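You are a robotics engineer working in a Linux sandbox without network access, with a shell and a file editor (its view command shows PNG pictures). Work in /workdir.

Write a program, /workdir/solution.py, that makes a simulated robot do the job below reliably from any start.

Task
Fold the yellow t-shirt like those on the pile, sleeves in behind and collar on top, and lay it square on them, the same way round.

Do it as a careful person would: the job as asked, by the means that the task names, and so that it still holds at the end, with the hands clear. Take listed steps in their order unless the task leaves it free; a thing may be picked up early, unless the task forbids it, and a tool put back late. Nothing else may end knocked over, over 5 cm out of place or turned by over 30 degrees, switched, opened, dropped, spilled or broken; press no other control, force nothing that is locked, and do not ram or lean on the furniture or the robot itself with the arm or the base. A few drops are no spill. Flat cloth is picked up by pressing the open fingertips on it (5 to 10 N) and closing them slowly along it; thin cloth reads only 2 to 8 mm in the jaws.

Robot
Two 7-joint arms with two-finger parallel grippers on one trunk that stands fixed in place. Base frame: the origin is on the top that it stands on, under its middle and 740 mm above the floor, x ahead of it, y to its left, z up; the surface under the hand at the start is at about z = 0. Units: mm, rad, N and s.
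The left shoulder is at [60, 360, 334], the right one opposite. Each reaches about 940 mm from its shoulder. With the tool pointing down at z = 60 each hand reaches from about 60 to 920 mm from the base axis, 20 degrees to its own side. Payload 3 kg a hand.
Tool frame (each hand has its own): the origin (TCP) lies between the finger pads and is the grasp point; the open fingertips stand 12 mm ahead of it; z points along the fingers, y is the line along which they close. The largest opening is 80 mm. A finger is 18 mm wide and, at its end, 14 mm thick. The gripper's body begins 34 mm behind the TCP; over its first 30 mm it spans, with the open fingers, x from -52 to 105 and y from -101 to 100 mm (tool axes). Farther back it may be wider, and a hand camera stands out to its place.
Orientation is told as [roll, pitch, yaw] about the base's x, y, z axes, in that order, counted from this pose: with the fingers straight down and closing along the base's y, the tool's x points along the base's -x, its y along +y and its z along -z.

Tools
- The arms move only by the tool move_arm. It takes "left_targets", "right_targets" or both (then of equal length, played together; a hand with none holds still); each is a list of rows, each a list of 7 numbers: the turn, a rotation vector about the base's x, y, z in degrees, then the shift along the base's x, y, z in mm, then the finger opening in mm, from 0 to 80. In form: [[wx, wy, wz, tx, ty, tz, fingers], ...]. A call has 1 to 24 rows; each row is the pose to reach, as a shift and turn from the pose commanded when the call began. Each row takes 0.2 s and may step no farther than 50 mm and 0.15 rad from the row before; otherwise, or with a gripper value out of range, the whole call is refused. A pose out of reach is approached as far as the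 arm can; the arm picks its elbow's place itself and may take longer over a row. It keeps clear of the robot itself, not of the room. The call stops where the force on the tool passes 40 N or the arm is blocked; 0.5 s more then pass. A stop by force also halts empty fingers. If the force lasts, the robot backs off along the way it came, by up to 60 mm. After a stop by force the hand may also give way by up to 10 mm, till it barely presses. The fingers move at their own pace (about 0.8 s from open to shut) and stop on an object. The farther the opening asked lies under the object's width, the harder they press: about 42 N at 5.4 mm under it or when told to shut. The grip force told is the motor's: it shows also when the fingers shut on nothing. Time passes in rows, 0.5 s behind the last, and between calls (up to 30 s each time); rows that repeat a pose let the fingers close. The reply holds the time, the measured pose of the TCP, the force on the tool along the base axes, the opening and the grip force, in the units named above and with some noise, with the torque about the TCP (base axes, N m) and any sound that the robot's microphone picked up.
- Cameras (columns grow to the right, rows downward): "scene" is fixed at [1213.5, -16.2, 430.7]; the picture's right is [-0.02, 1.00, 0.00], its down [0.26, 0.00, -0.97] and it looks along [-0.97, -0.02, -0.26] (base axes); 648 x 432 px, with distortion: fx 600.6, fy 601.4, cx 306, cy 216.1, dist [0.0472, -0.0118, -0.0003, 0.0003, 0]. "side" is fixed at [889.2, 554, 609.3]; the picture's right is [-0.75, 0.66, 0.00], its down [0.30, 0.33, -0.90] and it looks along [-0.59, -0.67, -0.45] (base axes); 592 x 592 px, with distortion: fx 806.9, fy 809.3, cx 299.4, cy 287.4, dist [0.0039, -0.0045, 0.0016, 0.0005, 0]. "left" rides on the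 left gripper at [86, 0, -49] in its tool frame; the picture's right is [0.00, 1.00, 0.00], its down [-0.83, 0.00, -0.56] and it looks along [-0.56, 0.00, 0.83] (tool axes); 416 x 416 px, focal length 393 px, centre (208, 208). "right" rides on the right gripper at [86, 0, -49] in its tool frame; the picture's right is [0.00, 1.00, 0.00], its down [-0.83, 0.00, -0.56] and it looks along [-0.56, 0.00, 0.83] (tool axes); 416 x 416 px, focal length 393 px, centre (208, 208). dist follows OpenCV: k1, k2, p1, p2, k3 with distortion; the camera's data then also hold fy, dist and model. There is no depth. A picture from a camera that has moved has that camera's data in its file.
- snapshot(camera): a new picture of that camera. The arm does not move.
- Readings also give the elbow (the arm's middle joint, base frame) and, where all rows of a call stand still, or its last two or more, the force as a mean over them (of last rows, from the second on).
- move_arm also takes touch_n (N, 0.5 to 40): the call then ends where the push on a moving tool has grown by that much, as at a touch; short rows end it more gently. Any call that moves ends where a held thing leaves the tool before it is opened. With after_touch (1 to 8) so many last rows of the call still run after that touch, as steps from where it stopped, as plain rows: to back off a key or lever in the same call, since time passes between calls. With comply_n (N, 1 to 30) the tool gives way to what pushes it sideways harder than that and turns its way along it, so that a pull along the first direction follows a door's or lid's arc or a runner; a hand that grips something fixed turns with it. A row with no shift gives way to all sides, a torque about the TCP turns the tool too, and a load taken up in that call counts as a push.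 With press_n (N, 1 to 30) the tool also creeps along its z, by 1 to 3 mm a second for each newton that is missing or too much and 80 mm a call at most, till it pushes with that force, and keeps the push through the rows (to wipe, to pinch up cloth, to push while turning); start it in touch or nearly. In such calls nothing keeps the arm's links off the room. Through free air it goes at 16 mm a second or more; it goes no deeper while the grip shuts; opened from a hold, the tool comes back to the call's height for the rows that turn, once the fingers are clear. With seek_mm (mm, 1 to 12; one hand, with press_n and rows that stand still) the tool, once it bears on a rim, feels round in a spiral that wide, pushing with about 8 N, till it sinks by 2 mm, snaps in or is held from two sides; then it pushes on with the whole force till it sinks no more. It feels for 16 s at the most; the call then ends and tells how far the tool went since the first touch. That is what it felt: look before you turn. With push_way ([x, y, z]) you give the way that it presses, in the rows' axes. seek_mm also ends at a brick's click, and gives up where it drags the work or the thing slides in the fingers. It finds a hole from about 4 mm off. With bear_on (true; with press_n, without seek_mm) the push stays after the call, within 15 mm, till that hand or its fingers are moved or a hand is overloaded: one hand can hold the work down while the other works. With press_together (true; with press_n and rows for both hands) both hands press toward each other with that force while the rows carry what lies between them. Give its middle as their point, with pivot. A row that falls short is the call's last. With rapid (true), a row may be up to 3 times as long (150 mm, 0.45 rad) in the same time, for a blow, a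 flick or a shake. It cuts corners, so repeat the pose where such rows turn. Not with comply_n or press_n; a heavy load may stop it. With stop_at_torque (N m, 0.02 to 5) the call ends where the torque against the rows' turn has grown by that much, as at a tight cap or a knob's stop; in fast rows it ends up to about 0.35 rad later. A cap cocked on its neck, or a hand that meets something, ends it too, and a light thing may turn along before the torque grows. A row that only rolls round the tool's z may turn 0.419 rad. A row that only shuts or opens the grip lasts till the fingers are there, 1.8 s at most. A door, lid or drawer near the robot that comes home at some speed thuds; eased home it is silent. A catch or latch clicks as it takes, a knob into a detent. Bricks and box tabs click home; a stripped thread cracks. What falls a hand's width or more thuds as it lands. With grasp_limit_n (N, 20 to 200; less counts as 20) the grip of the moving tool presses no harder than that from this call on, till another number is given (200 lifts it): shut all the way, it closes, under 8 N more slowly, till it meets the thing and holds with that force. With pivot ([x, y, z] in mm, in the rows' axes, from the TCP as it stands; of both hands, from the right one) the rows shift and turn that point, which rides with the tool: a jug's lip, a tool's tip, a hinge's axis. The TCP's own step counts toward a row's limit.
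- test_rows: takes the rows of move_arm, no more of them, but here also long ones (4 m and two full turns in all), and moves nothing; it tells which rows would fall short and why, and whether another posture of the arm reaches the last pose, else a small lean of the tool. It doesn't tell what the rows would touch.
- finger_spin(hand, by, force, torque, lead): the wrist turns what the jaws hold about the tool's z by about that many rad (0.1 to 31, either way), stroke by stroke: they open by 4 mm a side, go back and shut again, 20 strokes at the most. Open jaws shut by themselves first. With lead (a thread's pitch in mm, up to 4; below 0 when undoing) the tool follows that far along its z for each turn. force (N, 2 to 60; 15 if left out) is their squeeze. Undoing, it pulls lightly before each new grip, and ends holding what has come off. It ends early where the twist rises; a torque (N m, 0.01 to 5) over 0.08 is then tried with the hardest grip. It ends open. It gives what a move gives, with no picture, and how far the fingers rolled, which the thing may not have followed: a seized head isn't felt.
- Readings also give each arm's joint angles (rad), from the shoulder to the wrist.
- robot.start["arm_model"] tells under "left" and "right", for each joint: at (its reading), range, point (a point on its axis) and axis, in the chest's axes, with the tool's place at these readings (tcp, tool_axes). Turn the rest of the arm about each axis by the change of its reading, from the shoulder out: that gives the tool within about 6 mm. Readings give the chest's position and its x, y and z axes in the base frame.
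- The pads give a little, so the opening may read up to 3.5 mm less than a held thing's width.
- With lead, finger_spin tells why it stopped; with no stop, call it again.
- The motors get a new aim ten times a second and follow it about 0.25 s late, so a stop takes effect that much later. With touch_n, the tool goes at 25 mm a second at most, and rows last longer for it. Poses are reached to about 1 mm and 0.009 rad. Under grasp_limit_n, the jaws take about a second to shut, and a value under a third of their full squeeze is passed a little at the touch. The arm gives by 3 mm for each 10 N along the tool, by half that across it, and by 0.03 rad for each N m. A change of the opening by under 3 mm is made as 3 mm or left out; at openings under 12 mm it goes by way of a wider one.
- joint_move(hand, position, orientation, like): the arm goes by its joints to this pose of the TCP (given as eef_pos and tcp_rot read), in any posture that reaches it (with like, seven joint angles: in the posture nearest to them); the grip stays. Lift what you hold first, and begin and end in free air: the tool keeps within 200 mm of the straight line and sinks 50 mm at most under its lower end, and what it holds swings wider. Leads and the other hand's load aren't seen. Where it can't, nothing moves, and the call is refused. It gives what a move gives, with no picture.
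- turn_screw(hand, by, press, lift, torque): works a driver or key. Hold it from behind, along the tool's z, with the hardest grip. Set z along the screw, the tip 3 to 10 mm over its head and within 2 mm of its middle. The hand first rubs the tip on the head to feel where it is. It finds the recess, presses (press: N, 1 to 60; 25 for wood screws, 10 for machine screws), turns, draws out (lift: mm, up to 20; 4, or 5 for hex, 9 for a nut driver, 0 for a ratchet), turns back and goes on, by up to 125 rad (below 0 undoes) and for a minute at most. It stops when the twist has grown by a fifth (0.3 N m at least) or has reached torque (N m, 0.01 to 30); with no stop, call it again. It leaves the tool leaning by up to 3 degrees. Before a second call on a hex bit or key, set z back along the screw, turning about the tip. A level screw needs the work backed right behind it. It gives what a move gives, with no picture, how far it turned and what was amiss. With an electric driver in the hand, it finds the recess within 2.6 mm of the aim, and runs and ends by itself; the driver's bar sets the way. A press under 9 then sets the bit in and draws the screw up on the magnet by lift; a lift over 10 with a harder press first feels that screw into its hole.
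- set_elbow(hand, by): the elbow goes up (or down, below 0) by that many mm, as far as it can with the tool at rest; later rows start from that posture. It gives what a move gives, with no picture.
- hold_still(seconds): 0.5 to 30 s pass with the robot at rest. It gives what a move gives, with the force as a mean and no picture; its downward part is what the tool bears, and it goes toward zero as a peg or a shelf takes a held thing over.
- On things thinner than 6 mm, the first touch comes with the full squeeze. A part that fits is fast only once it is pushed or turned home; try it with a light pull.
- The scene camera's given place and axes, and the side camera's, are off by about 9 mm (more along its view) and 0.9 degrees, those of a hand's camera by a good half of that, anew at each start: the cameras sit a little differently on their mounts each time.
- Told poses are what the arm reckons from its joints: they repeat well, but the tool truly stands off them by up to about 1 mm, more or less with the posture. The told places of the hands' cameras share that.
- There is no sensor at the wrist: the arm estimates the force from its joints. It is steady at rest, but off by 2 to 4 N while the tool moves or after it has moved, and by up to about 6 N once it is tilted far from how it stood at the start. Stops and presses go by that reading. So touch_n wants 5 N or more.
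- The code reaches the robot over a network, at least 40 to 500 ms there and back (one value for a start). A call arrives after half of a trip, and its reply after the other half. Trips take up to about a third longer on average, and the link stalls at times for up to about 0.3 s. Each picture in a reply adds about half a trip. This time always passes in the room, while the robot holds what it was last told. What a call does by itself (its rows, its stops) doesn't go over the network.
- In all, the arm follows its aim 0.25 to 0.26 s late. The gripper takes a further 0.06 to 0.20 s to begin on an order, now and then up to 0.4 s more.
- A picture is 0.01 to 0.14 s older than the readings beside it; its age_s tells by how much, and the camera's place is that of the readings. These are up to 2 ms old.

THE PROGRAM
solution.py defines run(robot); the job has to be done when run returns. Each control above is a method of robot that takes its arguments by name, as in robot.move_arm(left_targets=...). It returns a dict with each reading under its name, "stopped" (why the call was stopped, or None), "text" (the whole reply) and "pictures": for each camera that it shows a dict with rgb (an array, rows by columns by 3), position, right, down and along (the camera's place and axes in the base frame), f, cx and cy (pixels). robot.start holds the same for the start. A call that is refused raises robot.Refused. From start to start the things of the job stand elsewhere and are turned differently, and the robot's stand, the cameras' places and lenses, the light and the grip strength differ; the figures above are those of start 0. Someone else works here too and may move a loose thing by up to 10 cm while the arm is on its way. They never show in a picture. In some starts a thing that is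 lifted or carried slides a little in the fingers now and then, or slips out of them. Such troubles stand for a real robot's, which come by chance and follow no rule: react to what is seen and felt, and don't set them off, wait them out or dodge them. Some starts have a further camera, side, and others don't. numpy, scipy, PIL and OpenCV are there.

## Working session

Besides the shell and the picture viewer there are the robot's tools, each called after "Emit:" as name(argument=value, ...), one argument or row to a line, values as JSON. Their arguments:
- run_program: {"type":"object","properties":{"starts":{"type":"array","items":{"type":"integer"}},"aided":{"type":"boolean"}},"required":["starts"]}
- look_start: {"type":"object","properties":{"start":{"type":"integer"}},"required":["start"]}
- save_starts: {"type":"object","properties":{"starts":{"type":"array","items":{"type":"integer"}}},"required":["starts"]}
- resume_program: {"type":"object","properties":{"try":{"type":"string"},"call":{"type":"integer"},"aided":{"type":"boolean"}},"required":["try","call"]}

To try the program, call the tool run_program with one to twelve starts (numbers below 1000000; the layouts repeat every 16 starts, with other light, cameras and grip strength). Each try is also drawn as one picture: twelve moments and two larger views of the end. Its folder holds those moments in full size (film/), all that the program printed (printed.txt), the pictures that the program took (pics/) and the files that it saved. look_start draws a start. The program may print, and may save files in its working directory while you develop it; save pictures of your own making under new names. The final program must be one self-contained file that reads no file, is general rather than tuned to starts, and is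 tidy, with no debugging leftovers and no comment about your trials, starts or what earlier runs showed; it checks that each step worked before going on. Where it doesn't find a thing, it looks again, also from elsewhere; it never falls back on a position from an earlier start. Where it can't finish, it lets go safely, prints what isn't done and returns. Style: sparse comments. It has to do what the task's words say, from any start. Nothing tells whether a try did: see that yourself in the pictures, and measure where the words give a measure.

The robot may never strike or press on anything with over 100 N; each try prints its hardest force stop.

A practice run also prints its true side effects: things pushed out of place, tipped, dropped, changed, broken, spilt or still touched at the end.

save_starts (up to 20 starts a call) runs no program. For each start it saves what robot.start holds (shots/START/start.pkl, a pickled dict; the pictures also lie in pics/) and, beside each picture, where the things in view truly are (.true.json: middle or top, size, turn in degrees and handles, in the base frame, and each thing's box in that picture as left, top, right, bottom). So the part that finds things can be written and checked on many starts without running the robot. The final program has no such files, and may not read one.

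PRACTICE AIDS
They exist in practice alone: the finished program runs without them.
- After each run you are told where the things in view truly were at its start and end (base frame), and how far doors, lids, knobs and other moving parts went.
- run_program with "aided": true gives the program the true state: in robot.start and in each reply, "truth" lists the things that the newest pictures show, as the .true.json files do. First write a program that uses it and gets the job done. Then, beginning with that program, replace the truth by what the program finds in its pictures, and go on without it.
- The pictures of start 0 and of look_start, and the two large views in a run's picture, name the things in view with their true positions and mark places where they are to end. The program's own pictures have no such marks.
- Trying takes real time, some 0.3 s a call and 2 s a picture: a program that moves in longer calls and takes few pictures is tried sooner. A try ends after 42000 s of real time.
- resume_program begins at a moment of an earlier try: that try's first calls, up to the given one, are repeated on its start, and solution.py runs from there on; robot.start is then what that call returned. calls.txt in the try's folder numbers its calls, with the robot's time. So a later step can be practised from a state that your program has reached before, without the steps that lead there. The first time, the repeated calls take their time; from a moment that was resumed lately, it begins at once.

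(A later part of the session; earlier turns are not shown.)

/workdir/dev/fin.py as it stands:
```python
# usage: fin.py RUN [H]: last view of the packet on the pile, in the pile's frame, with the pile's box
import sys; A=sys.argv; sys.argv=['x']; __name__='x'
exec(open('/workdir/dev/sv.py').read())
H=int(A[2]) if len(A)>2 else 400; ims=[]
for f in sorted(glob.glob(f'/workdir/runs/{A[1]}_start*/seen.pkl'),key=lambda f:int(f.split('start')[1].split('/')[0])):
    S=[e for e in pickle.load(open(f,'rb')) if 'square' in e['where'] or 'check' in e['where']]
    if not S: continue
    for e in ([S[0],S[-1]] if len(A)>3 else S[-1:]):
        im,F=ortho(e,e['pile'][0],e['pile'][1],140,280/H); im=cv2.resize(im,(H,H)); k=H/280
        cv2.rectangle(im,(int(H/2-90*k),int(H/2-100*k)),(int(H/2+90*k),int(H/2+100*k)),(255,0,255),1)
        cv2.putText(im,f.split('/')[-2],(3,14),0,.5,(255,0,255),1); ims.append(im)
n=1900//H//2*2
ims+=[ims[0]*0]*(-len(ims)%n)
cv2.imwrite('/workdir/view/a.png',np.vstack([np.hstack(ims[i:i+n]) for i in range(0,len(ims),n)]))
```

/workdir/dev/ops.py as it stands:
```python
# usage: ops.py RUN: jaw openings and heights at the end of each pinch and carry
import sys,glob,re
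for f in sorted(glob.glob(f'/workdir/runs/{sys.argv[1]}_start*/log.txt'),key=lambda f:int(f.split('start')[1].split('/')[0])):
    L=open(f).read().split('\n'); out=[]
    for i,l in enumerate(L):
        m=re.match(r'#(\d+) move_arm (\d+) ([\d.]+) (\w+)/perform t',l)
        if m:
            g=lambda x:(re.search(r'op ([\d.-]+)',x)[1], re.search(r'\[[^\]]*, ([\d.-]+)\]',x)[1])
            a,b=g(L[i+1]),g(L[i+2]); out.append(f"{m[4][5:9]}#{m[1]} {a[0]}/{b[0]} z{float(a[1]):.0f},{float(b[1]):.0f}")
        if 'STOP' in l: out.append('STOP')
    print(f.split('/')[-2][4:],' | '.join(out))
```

Emit:
run_program(
  starts=[926,918,919,321,324,331,332,330,325,328,329,335],
  aided=true,
)

```text
start 926: the program ran to its end; ended at 357 s after 167 calls; force stops 0; side effects: none; picture: runs/024_start926/film.png
truly, at the start (base frame, mm): yellow t-shirt middle [380.0, -3.0, 2.0], its own corners (two of the hem, then the upper outer ends) [[139.0, -82.0, 2.0], [234.0, 204.0, 3.0], [549.0, 183.0, 3.0], [404.0, -254.0, 3.0]], the middle of its top edge [551.0, -60.0, 2.0], 100% lying open; folded t-shirt middle [324.0, -410.0, 30.0], turned -66.0 degrees; folded t-shirt middle [326.0, -400.0, 10.0], turned -69.0 degrees
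truly, at the end (base frame, mm): yellow t-shirt middle [432.0, 49.0, 4.0], its own corners (two of the hem, then the upper outer ends) [[193.0, -20.0, 2.0], [287.0, 235.0, 14.0], [566.0, 127.0, 22.0], [457.0, -194.0, 2.0]], the middle of its top edge [605.0, -1.0, 2.0], 96% lying open; folded t-shirt middle [324.0, -410.0, 30.0], turned -66.0 degrees; folded t-shirt middle [326.0, -400.0, 10.0], turned -69.0 degrees
Not finished: the sides are not folded in

start 918: the program ran to its end; ended at 343 s after 170 calls; force stops 0; side effects: none; picture: runs/024_start918/film.png
truly, at the start (base frame, mm): yellow t-shirt middle [431.0, 19.0, 2.0], its own corners (two of the hem, then the upper outer ends) [[265.0, -174.0, 2.0], [197.0, 119.0, 3.0], [477.0, 266.0, 3.0], [581.0, -182.0, 3.0]], the middle of its top edge [606.0, 60.0, 2.0], 100% lying open; folded t-shirt middle [391.0, -389.0, 30.0], turned -77.0 degrees; folded t-shirt middle [395.0, -379.0, 10.0], turned -79.0 degrees
truly, at the end (base frame, mm): yellow t-shirt middle [375.0, -396.0, 52.0], its own corners (two of the hem, then the upper outer ends) [[464.0, -328.0, 49.0], [487.0, -415.0, 52.0], [409.0, -382.0, 47.0], [318.0, -399.0, 46.0]], the middle of its top edge [449.0, -351.0, 56.0], 30% lying open; folded t-shirt middle [391.0, -389.0, 30.0], turned -77.0 degrees; folded t-shirt middle [395.0, -379.0, 10.0], turned -79.0 degrees

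start 919: the program ran to its end; ended at 334 s after 172 calls; force stops 0; side effects: none; picture: runs/024_start919/film.png
truly, at the start (base frame, mm): yellow t-shirt middle [353.0, 19.0, 2.0], its own corners (two of the hem, then the upper outer ends) [[159.0, -145.0, 2.0], [138.0, 155.0, 3.0], [437.0, 256.0, 3.0], [470.0, -203.0, 3.0]], the middle of its top edge [532.0, 32.0, 2.0], 100% lying open; folded t-shirt middle [340.0, -435.0, 30.0], turned -68.0 degrees
truly, at the end (base frame, mm): yellow t-shirt middle [327.0, -442.0, 52.0], its own corners (two of the hem, then the upper outer ends) [[408.0, -373.0, 58.0], [433.0, -433.0, 51.0], [327.0, -395.0, 59.0], [287.0, -432.0, 46.0]], the middle of its top edge [410.0, -405.0, 50.0], 28% lying open; folded t-shirt middle [340.0, -435.0, 30.0], turned -68.0 degrees; folded t-shirt middle [342.0, -424.0, 10.0], turned -71.0 degrees

start 321: the program ran to its end; ended at 382 s after 185 calls; force stops 0; side effects: none; picture: runs/024_start321/film.png
truly, at the start (base frame, mm): yellow t-shirt middle [396.0, -105.0, 2.0], its own corners (two of the hem, then the upper outer ends) [[161.0, -202.0, 2.0], [233.0, 90.0, 2.0], [549.0, 94.0, 3.0], [439.0, -353.0, 3.0]], the middle of its top edge [571.0, -148.0, 2.0], 100% lying open; folded t-shirt middle [279.0, -448.0, 30.0], turned -90.0 degrees; folded t-shirt middle [284.0, -443.0, 10.0], turned -93.0 degrees
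truly, at the end (base frame, mm): yellow t-shirt middle [264.0, -445.0, 52.0], its own corners (two of the hem, then the upper outer ends) [[363.0, -421.0, 52.0], [359.0, -477.0, 59.0], [280.0, -406.0, 64.0], [246.0, -392.0, 50.0]], the middle of its top edge [352.0, -444.0, 52.0], 27% lying open; folded t-shirt middle [279.0, -448.0, 30.0], turned -90.0 degrees; folded t-shirt middle [284.0, -443.0, 10.0], turned -93.0 degrees

start 324: the program ran to its end; ended at 311 s after 166 calls; force stops 0; side effects: none; picture: runs/024_start324/film.png
truly, at the start (base frame, mm): yellow t-shirt middle [411.0, -51.0, 2.0], its own corners (two of the hem, then the upper outer ends) [[253.0, -250.0, 2.0], [173.0, 40.0, 3.0], [447.0, 198.0, 3.0], [569.0, -246.0, 3.0]], the middle of its top edge [584.0, -3.0, 2.0], 100% lying open; folded t-shirt middle [279.0, -441.0, 30.0], turned -58.0 degrees; folded t-shirt middle [279.0, -436.0, 10.0], turned -61.0 degrees
truly, at the end (base frame, mm): yellow t-shirt middle [266.0, -449.0, 52.0], its own corners (two of the hem, then the upper outer ends) [[324.0, -371.0, 48.0], [361.0, -429.0, 49.0], [268.0, -411.0, 54.0], [292.0, -474.0, 48.0]], the middle of its top edge [338.0, -393.0, 44.0], 28% lying open; folded t-shirt middle [279.0, -441.0, 30.0], turned -58.0 degrees; folded t-shirt middle [279.0, -436.0, 10.0], turned -61.0 degrees

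start 331: the program ran to its end; ended at 413 s after 178 calls; force stops 0; side effects: none; picture: runs/024_start331/film.png
truly, at the start (base frame, mm): yellow t-shirt middle [297.0, -39.0, 2.0], its own corners (two of the hem, then the upper outer ends) [[112.0, -214.0, 2.0], [75.0, 85.0, 3.0], [369.0, 202.0, 3.0], [425.0, -255.0, 3.0]], the middle of its top edge [475.0, -17.0, 2.0], 100% lying open; folded t-shirt middle [285.0, -442.0, 30.0], turned -62.0 degrees; folded t-shirt middle [286.0, -434.0, 10.0], turned -65.0 degrees
truly, at the end (base frame, mm): yellow t-shirt middle [281.0, -445.0, 51.0], its own corners (two of the hem, then the upper outer ends) [[343.0, -371.0, 48.0], [381.0, -442.0, 47.0], [272.0, -403.0, 57.0], [291.0, -419.0, 46.0]], the middle of its top edge [352.0, -389.0, 42.0], 29% lying open; folded t-shirt middle [285.0, -442.0, 30.0], turned -62.0 degrees; folded t-shirt middle [286.0, -434.0, 10.0], turned -65.0 degrees

start 332: the program ran to its end; ended at 403 s after 180 calls; force stops 0; side effects: none; picture: runs/024_start332/film.png
truly, at the start (base frame, mm): yellow t-shirt middle [296.0, -41.0, 2.0], its own corners (two of the hem, then the upper outer ends) [[135.0, -238.0, 2.0], [60.0, 54.0, 3.0], [336.0, 207.0, 3.0], [451.0, -239.0, 3.0]], the middle of its top edge [470.0, 4.0, 2.0], 100% lying open; folded t-shirt middle [281.0, -464.0, 30.0], turned -57.0 degrees; folded t-shirt middle [281.0, -459.0, 10.0], turned -60.0 degrees
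truly, at the end (base frame, mm): yellow t-shirt middle [270.0, -470.0, 52.0], its own corners (two of the hem, then the upper outer ends) [[341.0, -402.0, 56.0], [369.0, -446.0, 48.0], [273.0, -427.0, 61.0], [240.0, -453.0, 50.0]], the middle of its top edge [341.0, -418.0, 46.0], 27% lying open; folded t-shirt middle [281.0, -464.0, 30.0], turned -57.0 degrees; folded t-shirt middle [281.0, -459.0, 10.0], turned -60.0 degrees

start 330: the program ran to its end; ended at 482 s after 178 calls; force stops 0; side effects: none; picture: runs/024_start330/film.png
truly, at the start (base frame, mm): yellow t-shirt middle [370.0, -83.0, 2.0], its own corners (two of the hem, then the upper outer ends) [[268.0, -315.0, 2.0], [117.0, -55.0, 3.0], [343.0, 167.0, 3.0], [573.0, -231.0, 3.0]], the middle of its top edge [526.0, 8.0, 2.0], 100% lying open; folded t-shirt middle [253.0, -545.0, 30.0], turned -115.0 degrees; folded t-shirt middle [256.0, -543.0, 10.0], turned -117.0 degrees
truly, at the end (base frame, mm): yellow t-shirt middle [246.0, -543.0, 51.0], its own corners (two of the hem, then the upper outer ends) [[352.0, -556.0, 48.0], [314.0, -625.0, 54.0], [264.0, -507.0, 57.0], [258.0, -523.0, 46.0]], the middle of its top edge [327.0, -573.0, 57.0], 28% lying open; folded t-shirt middle [253.0, -545.0, 30.0], turned -115.0 degrees; folded t-shirt middle [256.0, -543.0, 10.0], turned -117.0 degrees

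start 325: the program ran to its end; ended at 361 s after 165 calls; force stops 0; side effects: none; picture: runs/024_start325/film.png
truly, at the start (base frame, mm): yellow t-shirt middle [424.0, -41.0, 2.0], its own corners (two of the hem, then the upper outer ends) [[243.0, -220.0, 2.0], [199.0, 78.0, 3.0], [490.0, 201.0, 3.0], [557.0, -254.0, 3.0]], the middle of its top edge [602.0, -15.0, 2.0], 100% lying open; folded t-shirt middle [316.0, -510.0, 30.0], turned -112.0 degrees; folded t-shirt middle [319.0, -507.0, 10.0], turned -114.0 degrees
truly, at the end (base frame, mm): yellow t-shirt middle [302.0, -506.0, 53.0], its own corners (two of the hem, then the upper outer ends) [[398.0, -515.0, 53.0], [376.0, -566.0, 55.0], [331.0, -473.0, 61.0], [318.0, -481.0, 49.0]], the middle of its top edge [382.0, -524.0, 45.0], 26% lying open; folded t-shirt middle [316.0, -510.0, 30.0], turned -112.0 degrees; folded t-shirt middle [319.0, -507.0, 10.0], turned -114.0 degrees

start 328: the program ran to its end; ended at 497 s after 181 calls; force stops 0; side effects: none; picture: runs/024_start328/film.png
truly, at the start (base frame, mm): yellow t-shirt middle [263.0, -52.0, 2.0], its own corners (two of the hem, then the upper outer ends) [[501.0, 38.0, 2.0], [420.0, -252.0, 3.0], [104.0, -246.0, 3.0], [228.0, 197.0, 3.0]], the middle of its top edge [90.0, -3.0, 2.0], 100% lying open; folded t-shirt middle [430.0, 268.0, 30.0], turned 84.0 degrees; folded t-shirt middle [425.0, 264.0, 10.0], turned 81.0 degrees
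truly, at the end (base frame, mm): yellow t-shirt middle [439.0, 266.0, 52.0], its own corners (two of the hem, then the upper outer ends) [[342.0, 256.0, 60.0], [348.0, 307.0, 57.0], [417.0, 221.0, 57.0], [421.0, 252.0, 46.0]], the middle of its top edge [355.0, 282.0, 56.0], 27% lying open; folded t-shirt middle [430.0, 268.0, 30.0], turned 84.0 degrees; folded t-shirt middle [425.0, 264.0, 10.0], turned 81.0 degrees

start 329: the program ran to its end; ended at 419 s after 195 calls; force stops 1, the hardest at 46 N; side effects: none; picture: runs/024_start329/film.png
truly, at the start (base frame, mm): yellow t-shirt middle [319.0, -53.0, 2.0], its own corners (two of the hem, then the upper outer ends) [[559.0, 30.0, 2.0], [469.0, -258.0, 3.0], [153.0, -242.0, 3.0], [291.0, 197.0, 3.0]], the middle of its top edge [147.0, 1.0, 2.0], 100% lying open; folded t-shirt middle [440.0, 273.0, 30.0], turned 83.0 degrees; folded t-shirt middle [436.0, 269.0, 10.0], turned 80.0 degrees
truly, at the end (base frame, mm): yellow t-shirt middle [448.0, 270.0, 52.0], its own corners (two of the hem, then the upper outer ends) [[356.0, 250.0, 51.0], [354.0, 316.0, 52.0], [428.0, 231.0, 64.0], [432.0, 228.0, 50.0]], the middle of its top edge [360.0, 287.0, 53.0], 28% lying open; folded t-shirt middle [440.0, 273.0, 30.0], turned 83.0 degrees; folded t-shirt middle [436.0, 269.0, 10.0], turned 80.0 degrees

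start 335: the program ran to its end; ended at 463 s after 201 calls; force stops 0; side effects: none; picture: runs/024_start335/film.png
truly, at the start (base frame, mm): yellow t-shirt middle [326.0, -101.0, 2.0], its own corners (two of the hem, then the upper outer ends) [[213.0, -328.0, 2.0], [75.0, -60.0, 3.0], [311.0, 150.0, 3.0], [521.0, -260.0, 3.0]], the middle of its top edge [487.0, -19.0, 2.0], 100% lying open; folded t-shirt middle [344.0, -564.0, 30.0], turned -50.0 degrees; folded t-shirt middle [343.0, -563.0, 10.0], turned -53.0 degrees
truly, at the end (base frame, mm): yellow t-shirt middle [334.0, -571.0, 53.0], its own corners (two of the hem, then the upper outer ends) [[381.0, -484.0, 48.0], [423.0, -538.0, 49.0], [316.0, -537.0, 63.0], [313.0, -549.0, 49.0]], the middle of its top edge [396.0, -507.0, 47.0], 27% lying open; folded t-shirt middle [344.0, -564.0, 30.0], turned -50.0 degrees; folded t-shirt middle [343.0, -563.0, 10.0], turned -53.0 degrees
```

```bash
cd /workdir; for s in 918 919 321 324 331 332 330 325 328 329 335; do echo -n "== $s "; grep -E "HEIGHT" runs/024_start$s/log.txt | tr '\n' ';' ; grep PACKET runs/024_start$s/log.txt | tail -2 | cut -d']' -f2- | tr '\n' ';'; grep -cE "STOP|FAILED|NOT IN|PERFORMED False|REFUSED" runs/024_start$s/log.txt; done; for s in 926 918 329 335; do echo "== $s"; grep -E "MATCH|STOP|FAILED|NOT IN|INJECT|PERFORMED False|STATION|REFUSED|COST" runs/024_start$s/log.txt | cut -c1-150; done;  python3 dev/fin.py 024 310 both
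```

```text
== 918 HEIGHT [(42.0, 0.3)];HEIGHT [(36.0, 0.3)]; 15.3 [196. 203.] rel pile [-10.  -2.] 1.8; 15.7 [196. 203.] rel pile [-8. -3.] 2.2;0
== 919 HEIGHT [(33.0, 0.27)];HEIGHT [(28.0, 0.28)]; 24.7 [193. 176.] rel pile [-6.  1.] 1.1; 25.3 [194. 176.] rel pile [-6.  1.] 1.7;0
== 321 HEIGHT [(34.0, 0.27)];HEIGHT [(30.0, 0.27)]; 1.5 [196. 178.] rel pile [-5.  2.] 1.7; 0.8 [196. 176.] rel pile [-5.  2.] 0.9;0
== 324 HEIGHT [(37.0, 0.28)];HEIGHT [(33.0, 0.28)]; 32.8 [192. 188.] rel pile [-6.  1.] 0.2; 32.6 [193. 187.] rel pile [-7.  1.] 0.0;0
== 331 HEIGHT [(30.0, 0.28)];HEIGHT [(29.0, 0.29)]; 32.0 [191. 182.] rel pile [ 1. -0.] 3.0; 32.8 [198. 181.] rel pile [ 1. -1.] 3.8;0
== 332 HEIGHT [(33.0, 0.26)];HEIGHT [(30.0, 0.27)]; 32.4 [194. 172.] rel pile [-5.  3.] -0.2; 30.8 [199. 167.] rel pile [-6.  1.] -1.8;0
== 330 HEIGHT [(35.0, 0.28)];HEIGHT [(32.0, 0.28)]; -26.0 [193. 183.] rel pile [ 2. -4.] -1.9; -25.7 [194. 184.] rel pile [ 2. -4.] -1.6;0
== 325 HEIGHT [(42.0, 0.25)];HEIGHT [(31.0, 0.26)]; -20.1 [192. 172.] rel pile [-6.  1.] 1.3; -20.4 [194. 171.] rel pile [-5. -1.] 0.9;0
== 328 HEIGHT [(33.0, 0.27)];HEIGHT [(31.0, 0.27)]; 174.6 [195. 181.] rel pile [-2. -0.] 0.2; 175.5 [194. 182.] rel pile [-3.  0.] 1.1;0
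== 329 HEIGHT [(37.0, 0.27)];HEIGHT [(31.0, 0.28)]; 173.8 [199. 177.] rel pile [0. 2.] 0.7; 174.0 [199. 178.] rel pile [1. 2.] 0.9;2
== 335 HEIGHT [(40.0, 0.27)];HEIGHT [(31.0, 0.27)]; 40.7 [194. 179.] rel pile [-4.  2.] 0.3; 41.0 [192. 181.] rel pile [-4.  1.] 0.6;1
== 926
MATCH () [373.   1.] -17.7 stray 7.1
MATCH () [373.  -3.] -19.1 stray 3.6
STATION [373.  -3.] -19 -> [433.  47.] -19 17s
MATCH () [432.  47.] -18.2 stray 3.8
STATION [432.  47.] -18 -> [432.  47.] -18 3s
COST 1.1
INJECT fold_sides
PERFORMED False
MATCH () [431.  51.] -17.6 stray 7.0
MATCH (1,) [434.  58.] -17.9 stray 35.4 [131, 139, 140, 132, 122]
STATION [431.  51.] -18 -> [431.  51.] -18 3s
COST 1.0
PERFORMED False
MATCH () [431.  54.] -18.4 stray 6.5
MATCH (1,) [433.  61.] -18.7 stray 34.9 [123, 139, 140, 132, 121]
STATION [431.  54.] -18 -> [461.  54.] -18 7s
MATCH () [459.  53.] -17.9 stray 7.7
STATION [459.  53.] -18 -> [459.  53.] -18 2s
COST 0.9
PERFORMED False
MATCH () [458.  54.] -18.5 stray 7.2
MATCH (1,) [461.  60.] -18.8 stray 35.3 [118, 138, 140, 132, 122]
STATION [458.  54.] -18 -> [428.  54.] -18 4s
MATCH () [429.  56.] -18.3 stray 7.1
STATION [429.  56.] -18 -> [429.  56.] -18 3s
COST 1.0
PERFORMED False
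MATCH () [429.  56.] -18.5 stray 7.6
MATCH (1,) [431.  62.] -18.6 stray 34.7 [116, 137, 139, 132, 122]
== 918
MATCH () [430.  22.] 13.3 stray 4.3
MATCH () [424.  18.] 13.3 stray 3.5
STATION [424.  18.] 13 -> [424.  18.] 13 5s
COST 1.2
INJECT fold_sides
MATCH (1,) [419.  22.] 13.8 stray 5.4 [92, 101, 106, 108, 109]
COST 0.8
MATCH (1,) [410.  66.] 13.9 stray 19.7 [45, 54, 58, 59, 60]
MATCH (1, -1) [418.  28.] 14.7 stray 12.6 [86, 94, 96, 97, 97] [91, 94, 95, 97, 97]
STATION [418.  28.] 15 -> [418.  28.] 15 1s
COST 4.2
STATION [325.   2.] -166 -> [ 400. -140.] 13 1s
STATION [ 362. -154.] -34 -> [ 400. -140.] 14 2s
STATION [ 393. -152.] -4 -> [ 393. -152.] -4 1s
COST 1.3
== 329
MATCH () [315. -48.] 162.8 stray 6.9
MATCH () [325. -53.] 162.6 stray 3.6
STATION [325. -53.] 163 -> [ 355. -103.] 163 8s
MATCH () [ 356. -100.] 162.2 stray 3.7
STATION [ 356. -100.] 162 -> [ 356. -100.] 162 4s
COST 2.4
MATCH (1,) [ 357. -107.] 162.1 stray 4.8 [86, 85, 83, 83, 83]
COST 1.0
#81 move_arm 7 7 fold_sides/perform t=169.7 (11s) STOP stopped in row 1 (left hand): the force on the tool passed its limit at 46 N (the readings are 
MOVE FAILED fold_sides/perform
MATCH (1, -1) [ 364. -101.] 161.5 stray 5.4 [85, 87, 87, 87, 86] [86, 88, 86, 88, 89]
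STATION [ 364. -101.] 162 -> [ 394. -101.] 117 7s
MATCH (1, -1) [ 393. -101.] 117.1 stray 6.7 [86, 88, 87, 88, 88] [86, 88, 87, 90, 91]
STATION [ 393. -101.] 117 -> [ 393. -101.] 117 1s
COST 2.2
STATION [ 448. -213.] -61 -> [460.   0.] -187 2s
STATION [457.   1.] 174 -> [460.   0.] 173 3s
STATION [458.   2.] 175 -> [458.   2.] 175 1s
COST 11.3
== 335
MATCH () [ 324. -106.] 27.6 stray 4.4
MATCH () [ 320. -105.] 27.6 stray 4.0
STATION [ 320. -105.] 28 -> [ 410. -155.] 28 25s
MATCH () [ 409. -155.] 27.8 stray 4.2
STATION [ 409. -155.] 28 -> [ 409. -155.] 28 2s
COST 2.1
MATCH (1,) [ 404. -150.] 28.3 stray 4.9 [86, 88, 85, 84, 82]
COST 1.1
PERFORMED False
MATCH (1,) [ 405. -153.] 28.6 stray 5.1 [84, 85, 82, 81, 78]
STATION [ 405. -153.] 29 -> [ 405. -153.] 29 1s
COST 1.0
MATCH (1, -1) [ 406. -158.] 27.7 stray 5.3 [85, 87, 87, 86, 83] [86, 87, 86, 86, 86]
STATION [ 406. -158.] 28 -> [ 406. -158.] 58 15s
MATCH (1, -1) [ 406. -157.] 57.9 stray 5.5 [86, 87, 86, 86, 84] [86, 87, 86, 86, 86]
STATION [ 406. -157.] 58 -> [ 406. -157.] 58 1s
COST 2.7
STATION [ 354. -242.] -122 -> [340.   0.] 41 38s
STATION [338.   1.] 40 -> [338.   1.] 40 1s
COST 9.6
```

View /workdir/view/a.png

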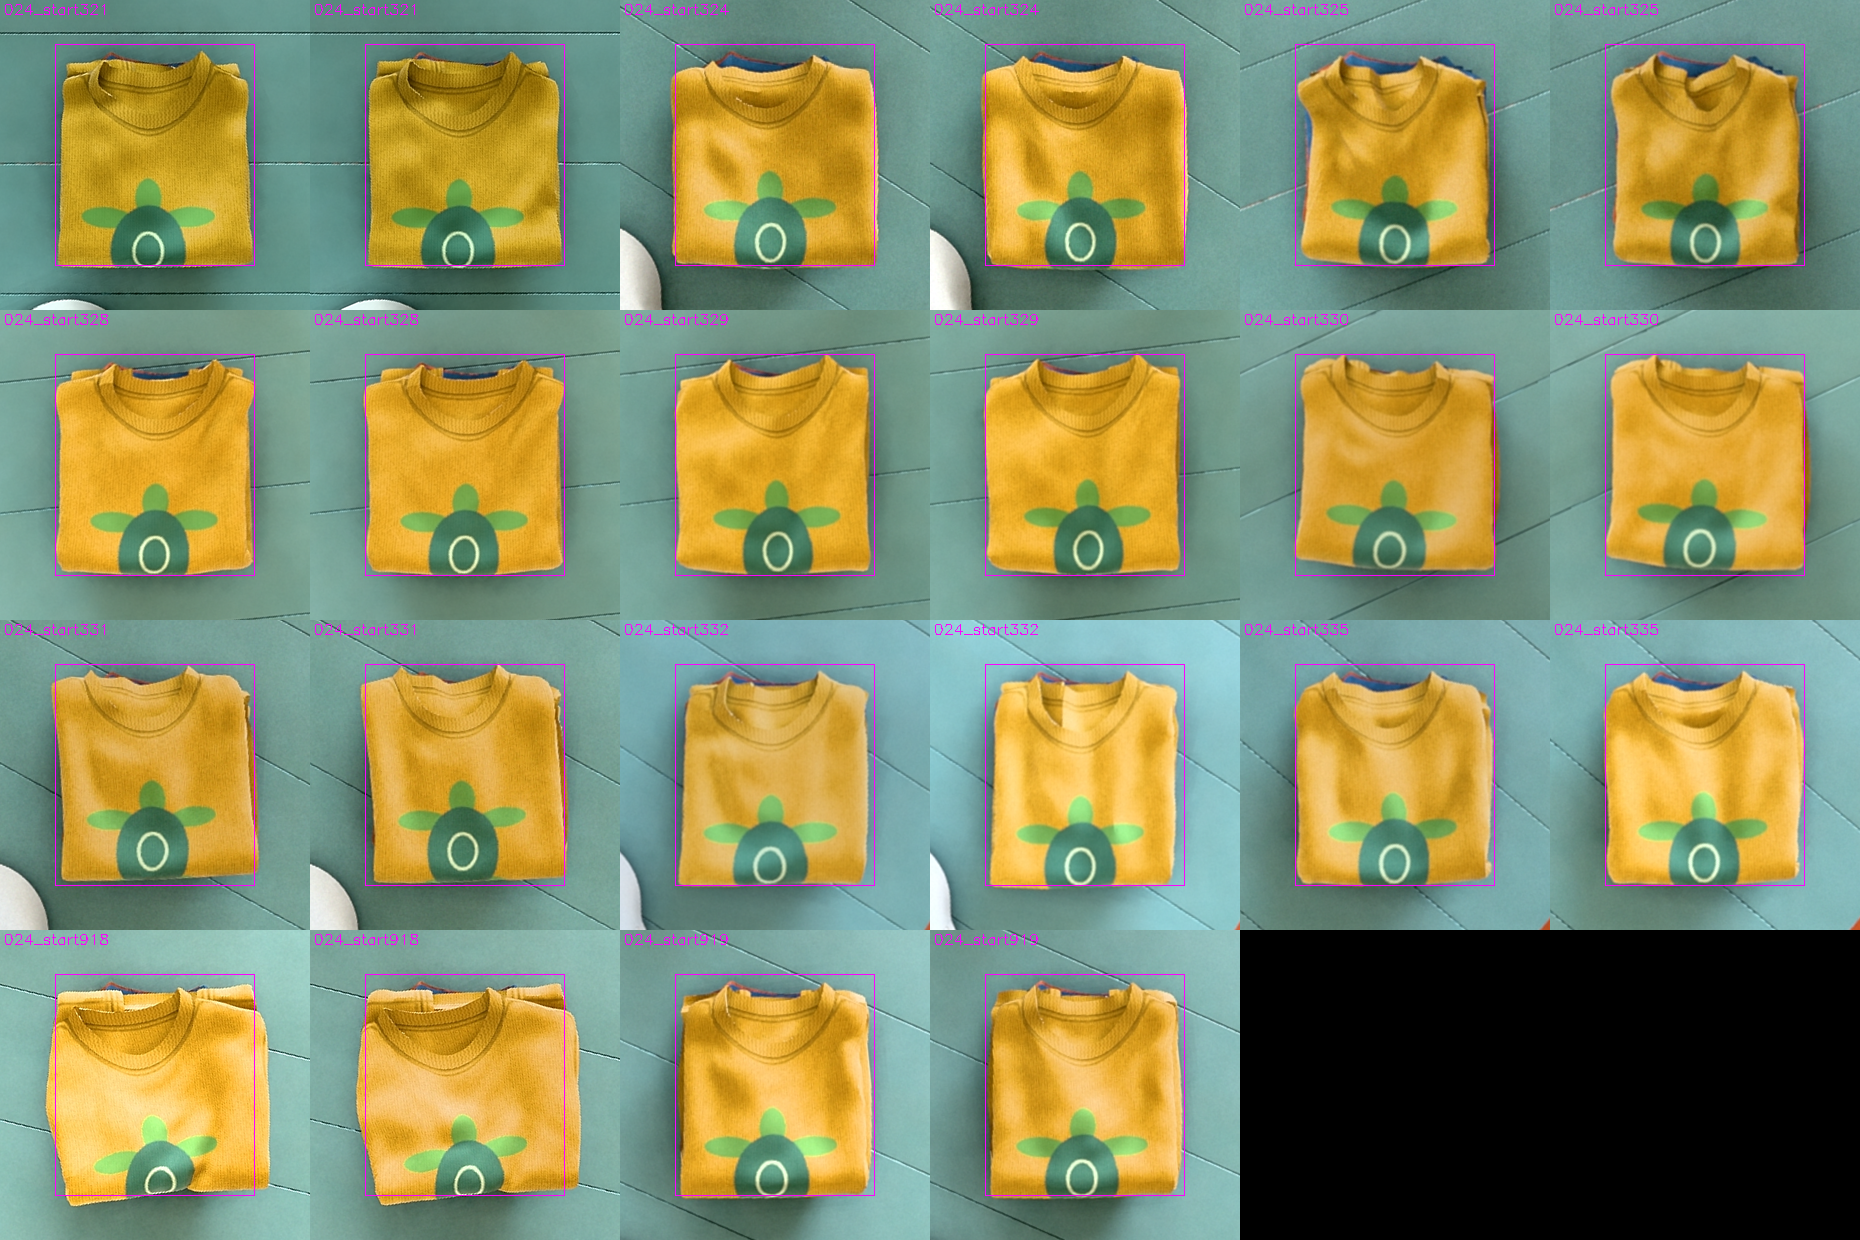

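```bash
cd /workdir; grep -A2 -E "move_arm [0-9]+ [0-9]* fold_sides/perform t" runs/024_start926/log.txt | grep -A2 -E "move_arm (7|8|9|10|12|13) " | cut -c1-120 | tail -45; echo; grep -A2 -E "move_arm [0-9]+ 7 fold_sides/perform t" runs/024_start335/log.txt | cut -c1-150; python3 dev/ops.py 024 | cut -c1-200; python3 dev/sv.py 024 926,335 fold 235
```

```text
#61 move_arm 7 7 fold_sides/perform t=131.5 (27s) 
       l [581.4, 220.3, 14.2] [   3.   -0. -166.] F [-0.9, 2.0, 7.5] op 2.6 q [ 0.24  0.58  0.03  2.22  0.12  0.32 -2.76
       r [310.2, 224.8, 13.8] [  3.   0. 162.] F [0.4, 2.3, 5.8] op 2.6 q [ 1.16  0.78  0.01  1.78 -0.02  0.63 -1.64]
#62 move_arm 13  fold_sides/perform t=135.3 (38s) 
       l [558.4, 141.1, 101.2] [ -7.  -0. 169.] F [-1.6, 1.5, 0.8] op 0.0 q [ 0.44  0.38 -0.01  2.22 -0.2   0.58 -2.74]
       r [301.4, 195.8, 46.6] [ -2.  -0. 164.] F [0.9, 0.1, 1.2] op 2.3 q [ 1.13  0.62  0.03  2.01 -0.03  0.48 -1.69]
--
#85 move_arm 8 7 fold_sides/perform t=185.0 (24s) 
       l [580.2, 221.8, 13.2] [-3. -0. 14.] F [-4.7, 5.7, 7.2] op 0.0 q [0.22 0.58 0.03 2.23 0.09 0.3  0.41]
       r [301.0, 212.0, 13.9] [ -3.  -0. -18.] F [2.5, 2.4, 5.6] op 4.0 q [ 1.14  0.74  0.04  1.86 -0.06  0.59  1.52]
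--
#122 move_arm 9 7 fold_sides/perform t=258.7 (30s) 
       l [608.5, 220.3, 13.0] [-3.  0. 14.] F [-0.8, 5.6, 7.2] op 0.0 q [-0.19  0.68  0.39  2.11 -0.49  0.42  0.81]
       r [329.6, 212.6, 13.8] [  3.   0. 162.] F [2.1, 2.8, 6.3] op 4.6 q [ 0.69  0.85  0.46  1.77 -0.56  0.71 -1.35]
--
#159 move_arm 10 7 fold_sides/perform t=337.6 (41s) 
       l [581.0, 217.3, 13.0] [   3.    0. -167.] F [-2.9, 4.6, 6.6] op 0.0 q [ 0.25  0.58  0.02  2.22  0.11  0.31 -2.75
       r [299.9, 210.7, 13.8] [ -3.   0. -19.] F [0.4, 1.8, 6.5] op 4.0 q [ 1.13  0.74  0.04  1.86 -0.05  0.6   1.53]
#160 move_arm 7  fold_sides/perform t=339.8 (32s) 
       l [576.3, 234.5, 16.5] [   3.    0. -167.] F [0.7, -0.8, 0.4] op 44.2 q [ 0.2   0.56  0.04  2.26  0.11  0.3  -2.7
       r [304.7, 225.8, 13.8] [ -3.  -0. -18.] F [1.1, 0.4, 2.3] op 44.6 q [ 1.14  0.77  0.04  1.79 -0.06  0.63  1.53]

#59 move_arm 7 7 fold_sides/perform t=135.4 (27s) 
       l [196.7, -121.2, 13.9] [   3.   -0. -152.] F [0.2, 1.9, 7.2] op 3.2 q [ 1.46  0.52 -0.12  2.37  0.24  0.2  -1.53]
       r [389.4, 72.8, 14.3] [   3.    0. -121.] F [-1.7, -0.5, 6.5] op 3.2 q [ 0.97  0.59 -0.05  2.2  -0.09  0.35 -3.16]
--
#78 move_arm 7 7 fold_sides/perform t=173.4 (27s) 
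       l [316.2, -347.3, 14.3] [   1.   -3. -152.] F [2.0, -3.0, 6.8] op 0.0 q [ 1.19  1.08  0.04  1.21  0.01  0.84 -1.45]
       r [581.8, -292.8, 14.3] [ 3. -0. -3.] F [0.5, -2.9, 7.0] op 2.4 q [ 0.14  0.56 -0.    2.26  0.18  0.31  0.03]
--
#98 move_arm 8 7 fold_sides/perform t=210.5 (32s) 
       l [315.3, -345.5, 13.8] [-0.  0. 29.] F [3.2, -3.2, 6.3] op 4.1 q [ 1.22  1.08  0.01  1.21 -0.    0.85  1.72]
       r [583.7, -288.6, 14.3] [ 3. -0. -3.] F [0.3, -2.3, 5.3] op 3.1 q [0.1  0.56 0.03 2.26 0.14 0.31 0.05]
start321 side#64 4.1/3.2 z13,15 | side#83 2.9/3.8 z14,14 | in_h#122 4.1/5.2 z16,16 | n_pi#163 8.1/7.8 z17,18
start324 side#45 2.2/2.2 z14,14 | side#64 4.0/2.5 z15,14 | in_h#102 3.6/5.8 z17,17 | n_pi#145 10.1/8.6 z20,18
start325 side#44 2.4/5.0 z15,14 | side#63 2.2/2.4 z15,15 | in_h#101 5.6/3.2 z16,17 | n_pi#143 7.6/6.8 z18,18
start328 side#62 3.6/2.4 z15,14 | side#81 3.4/2.9 z15,14 | in_h#120 4.8/2.4 z17,16 | n_pi#160 8.9/7.9 z18,18
start329 side#62 2.7/2.4 z14,15 | side#81 32.6/26.5 z14,15 | STOP | side#83 1.7/2.0 z14,15 | in_h#121 3.7/3.7 z16,17 | n_pi#174 8.2/8.2 z20,18
start330 side#59 2.8/3.1 z14,14 | side#78 2.0/4.2 z14,14 | in_h#116 5.0/4.8 z16,16 | n_pi#156 8.4/8.1 z19,19
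start331 side#59 3.0/2.5 z15,14 | side#78 2.5/3.1 z14,14 | in_h#117 3.4/2.5 z15,17 | n_pi#157 7.6/8.1 z18,18
start332 side#59 2.6/2.9 z15,15 | side#78 4.6/3.2 z15,15 | in_h#117 4.1/4.6 z16,17 | n_pi#159 7.5/8.4 z19,18
start335 side#59 3.2/3.2 z14,14 | side#78 0.0/2.4 z14,14 | side#98 4.1/3.1 z14,14 | in_h#135 4.0/4.5 z16,17 | n_pi#179 7.5/8.2 z20,18
start918 side#48 2.2/2.5 z14,14 | side#71 2.5/2.5 z14,14 | in_h#94 5.0/4.8 z16,16 | n_pi#149 7.5/8.0 z18,18
start919 side#50 3.3/3.3 z15,14 | side#73 3.3/4.4 z14,14 | in_h#111 3.7/4.4 z16,15 | n_pi#151 10.0/8.1 z19,18
start926 side#61 2.6/2.6 z14,14 | side#85 0.0/4.0 z13,14 | side#122 0.0/4.6 z13,14 | side#159 0.0/4.0 z13,14
```

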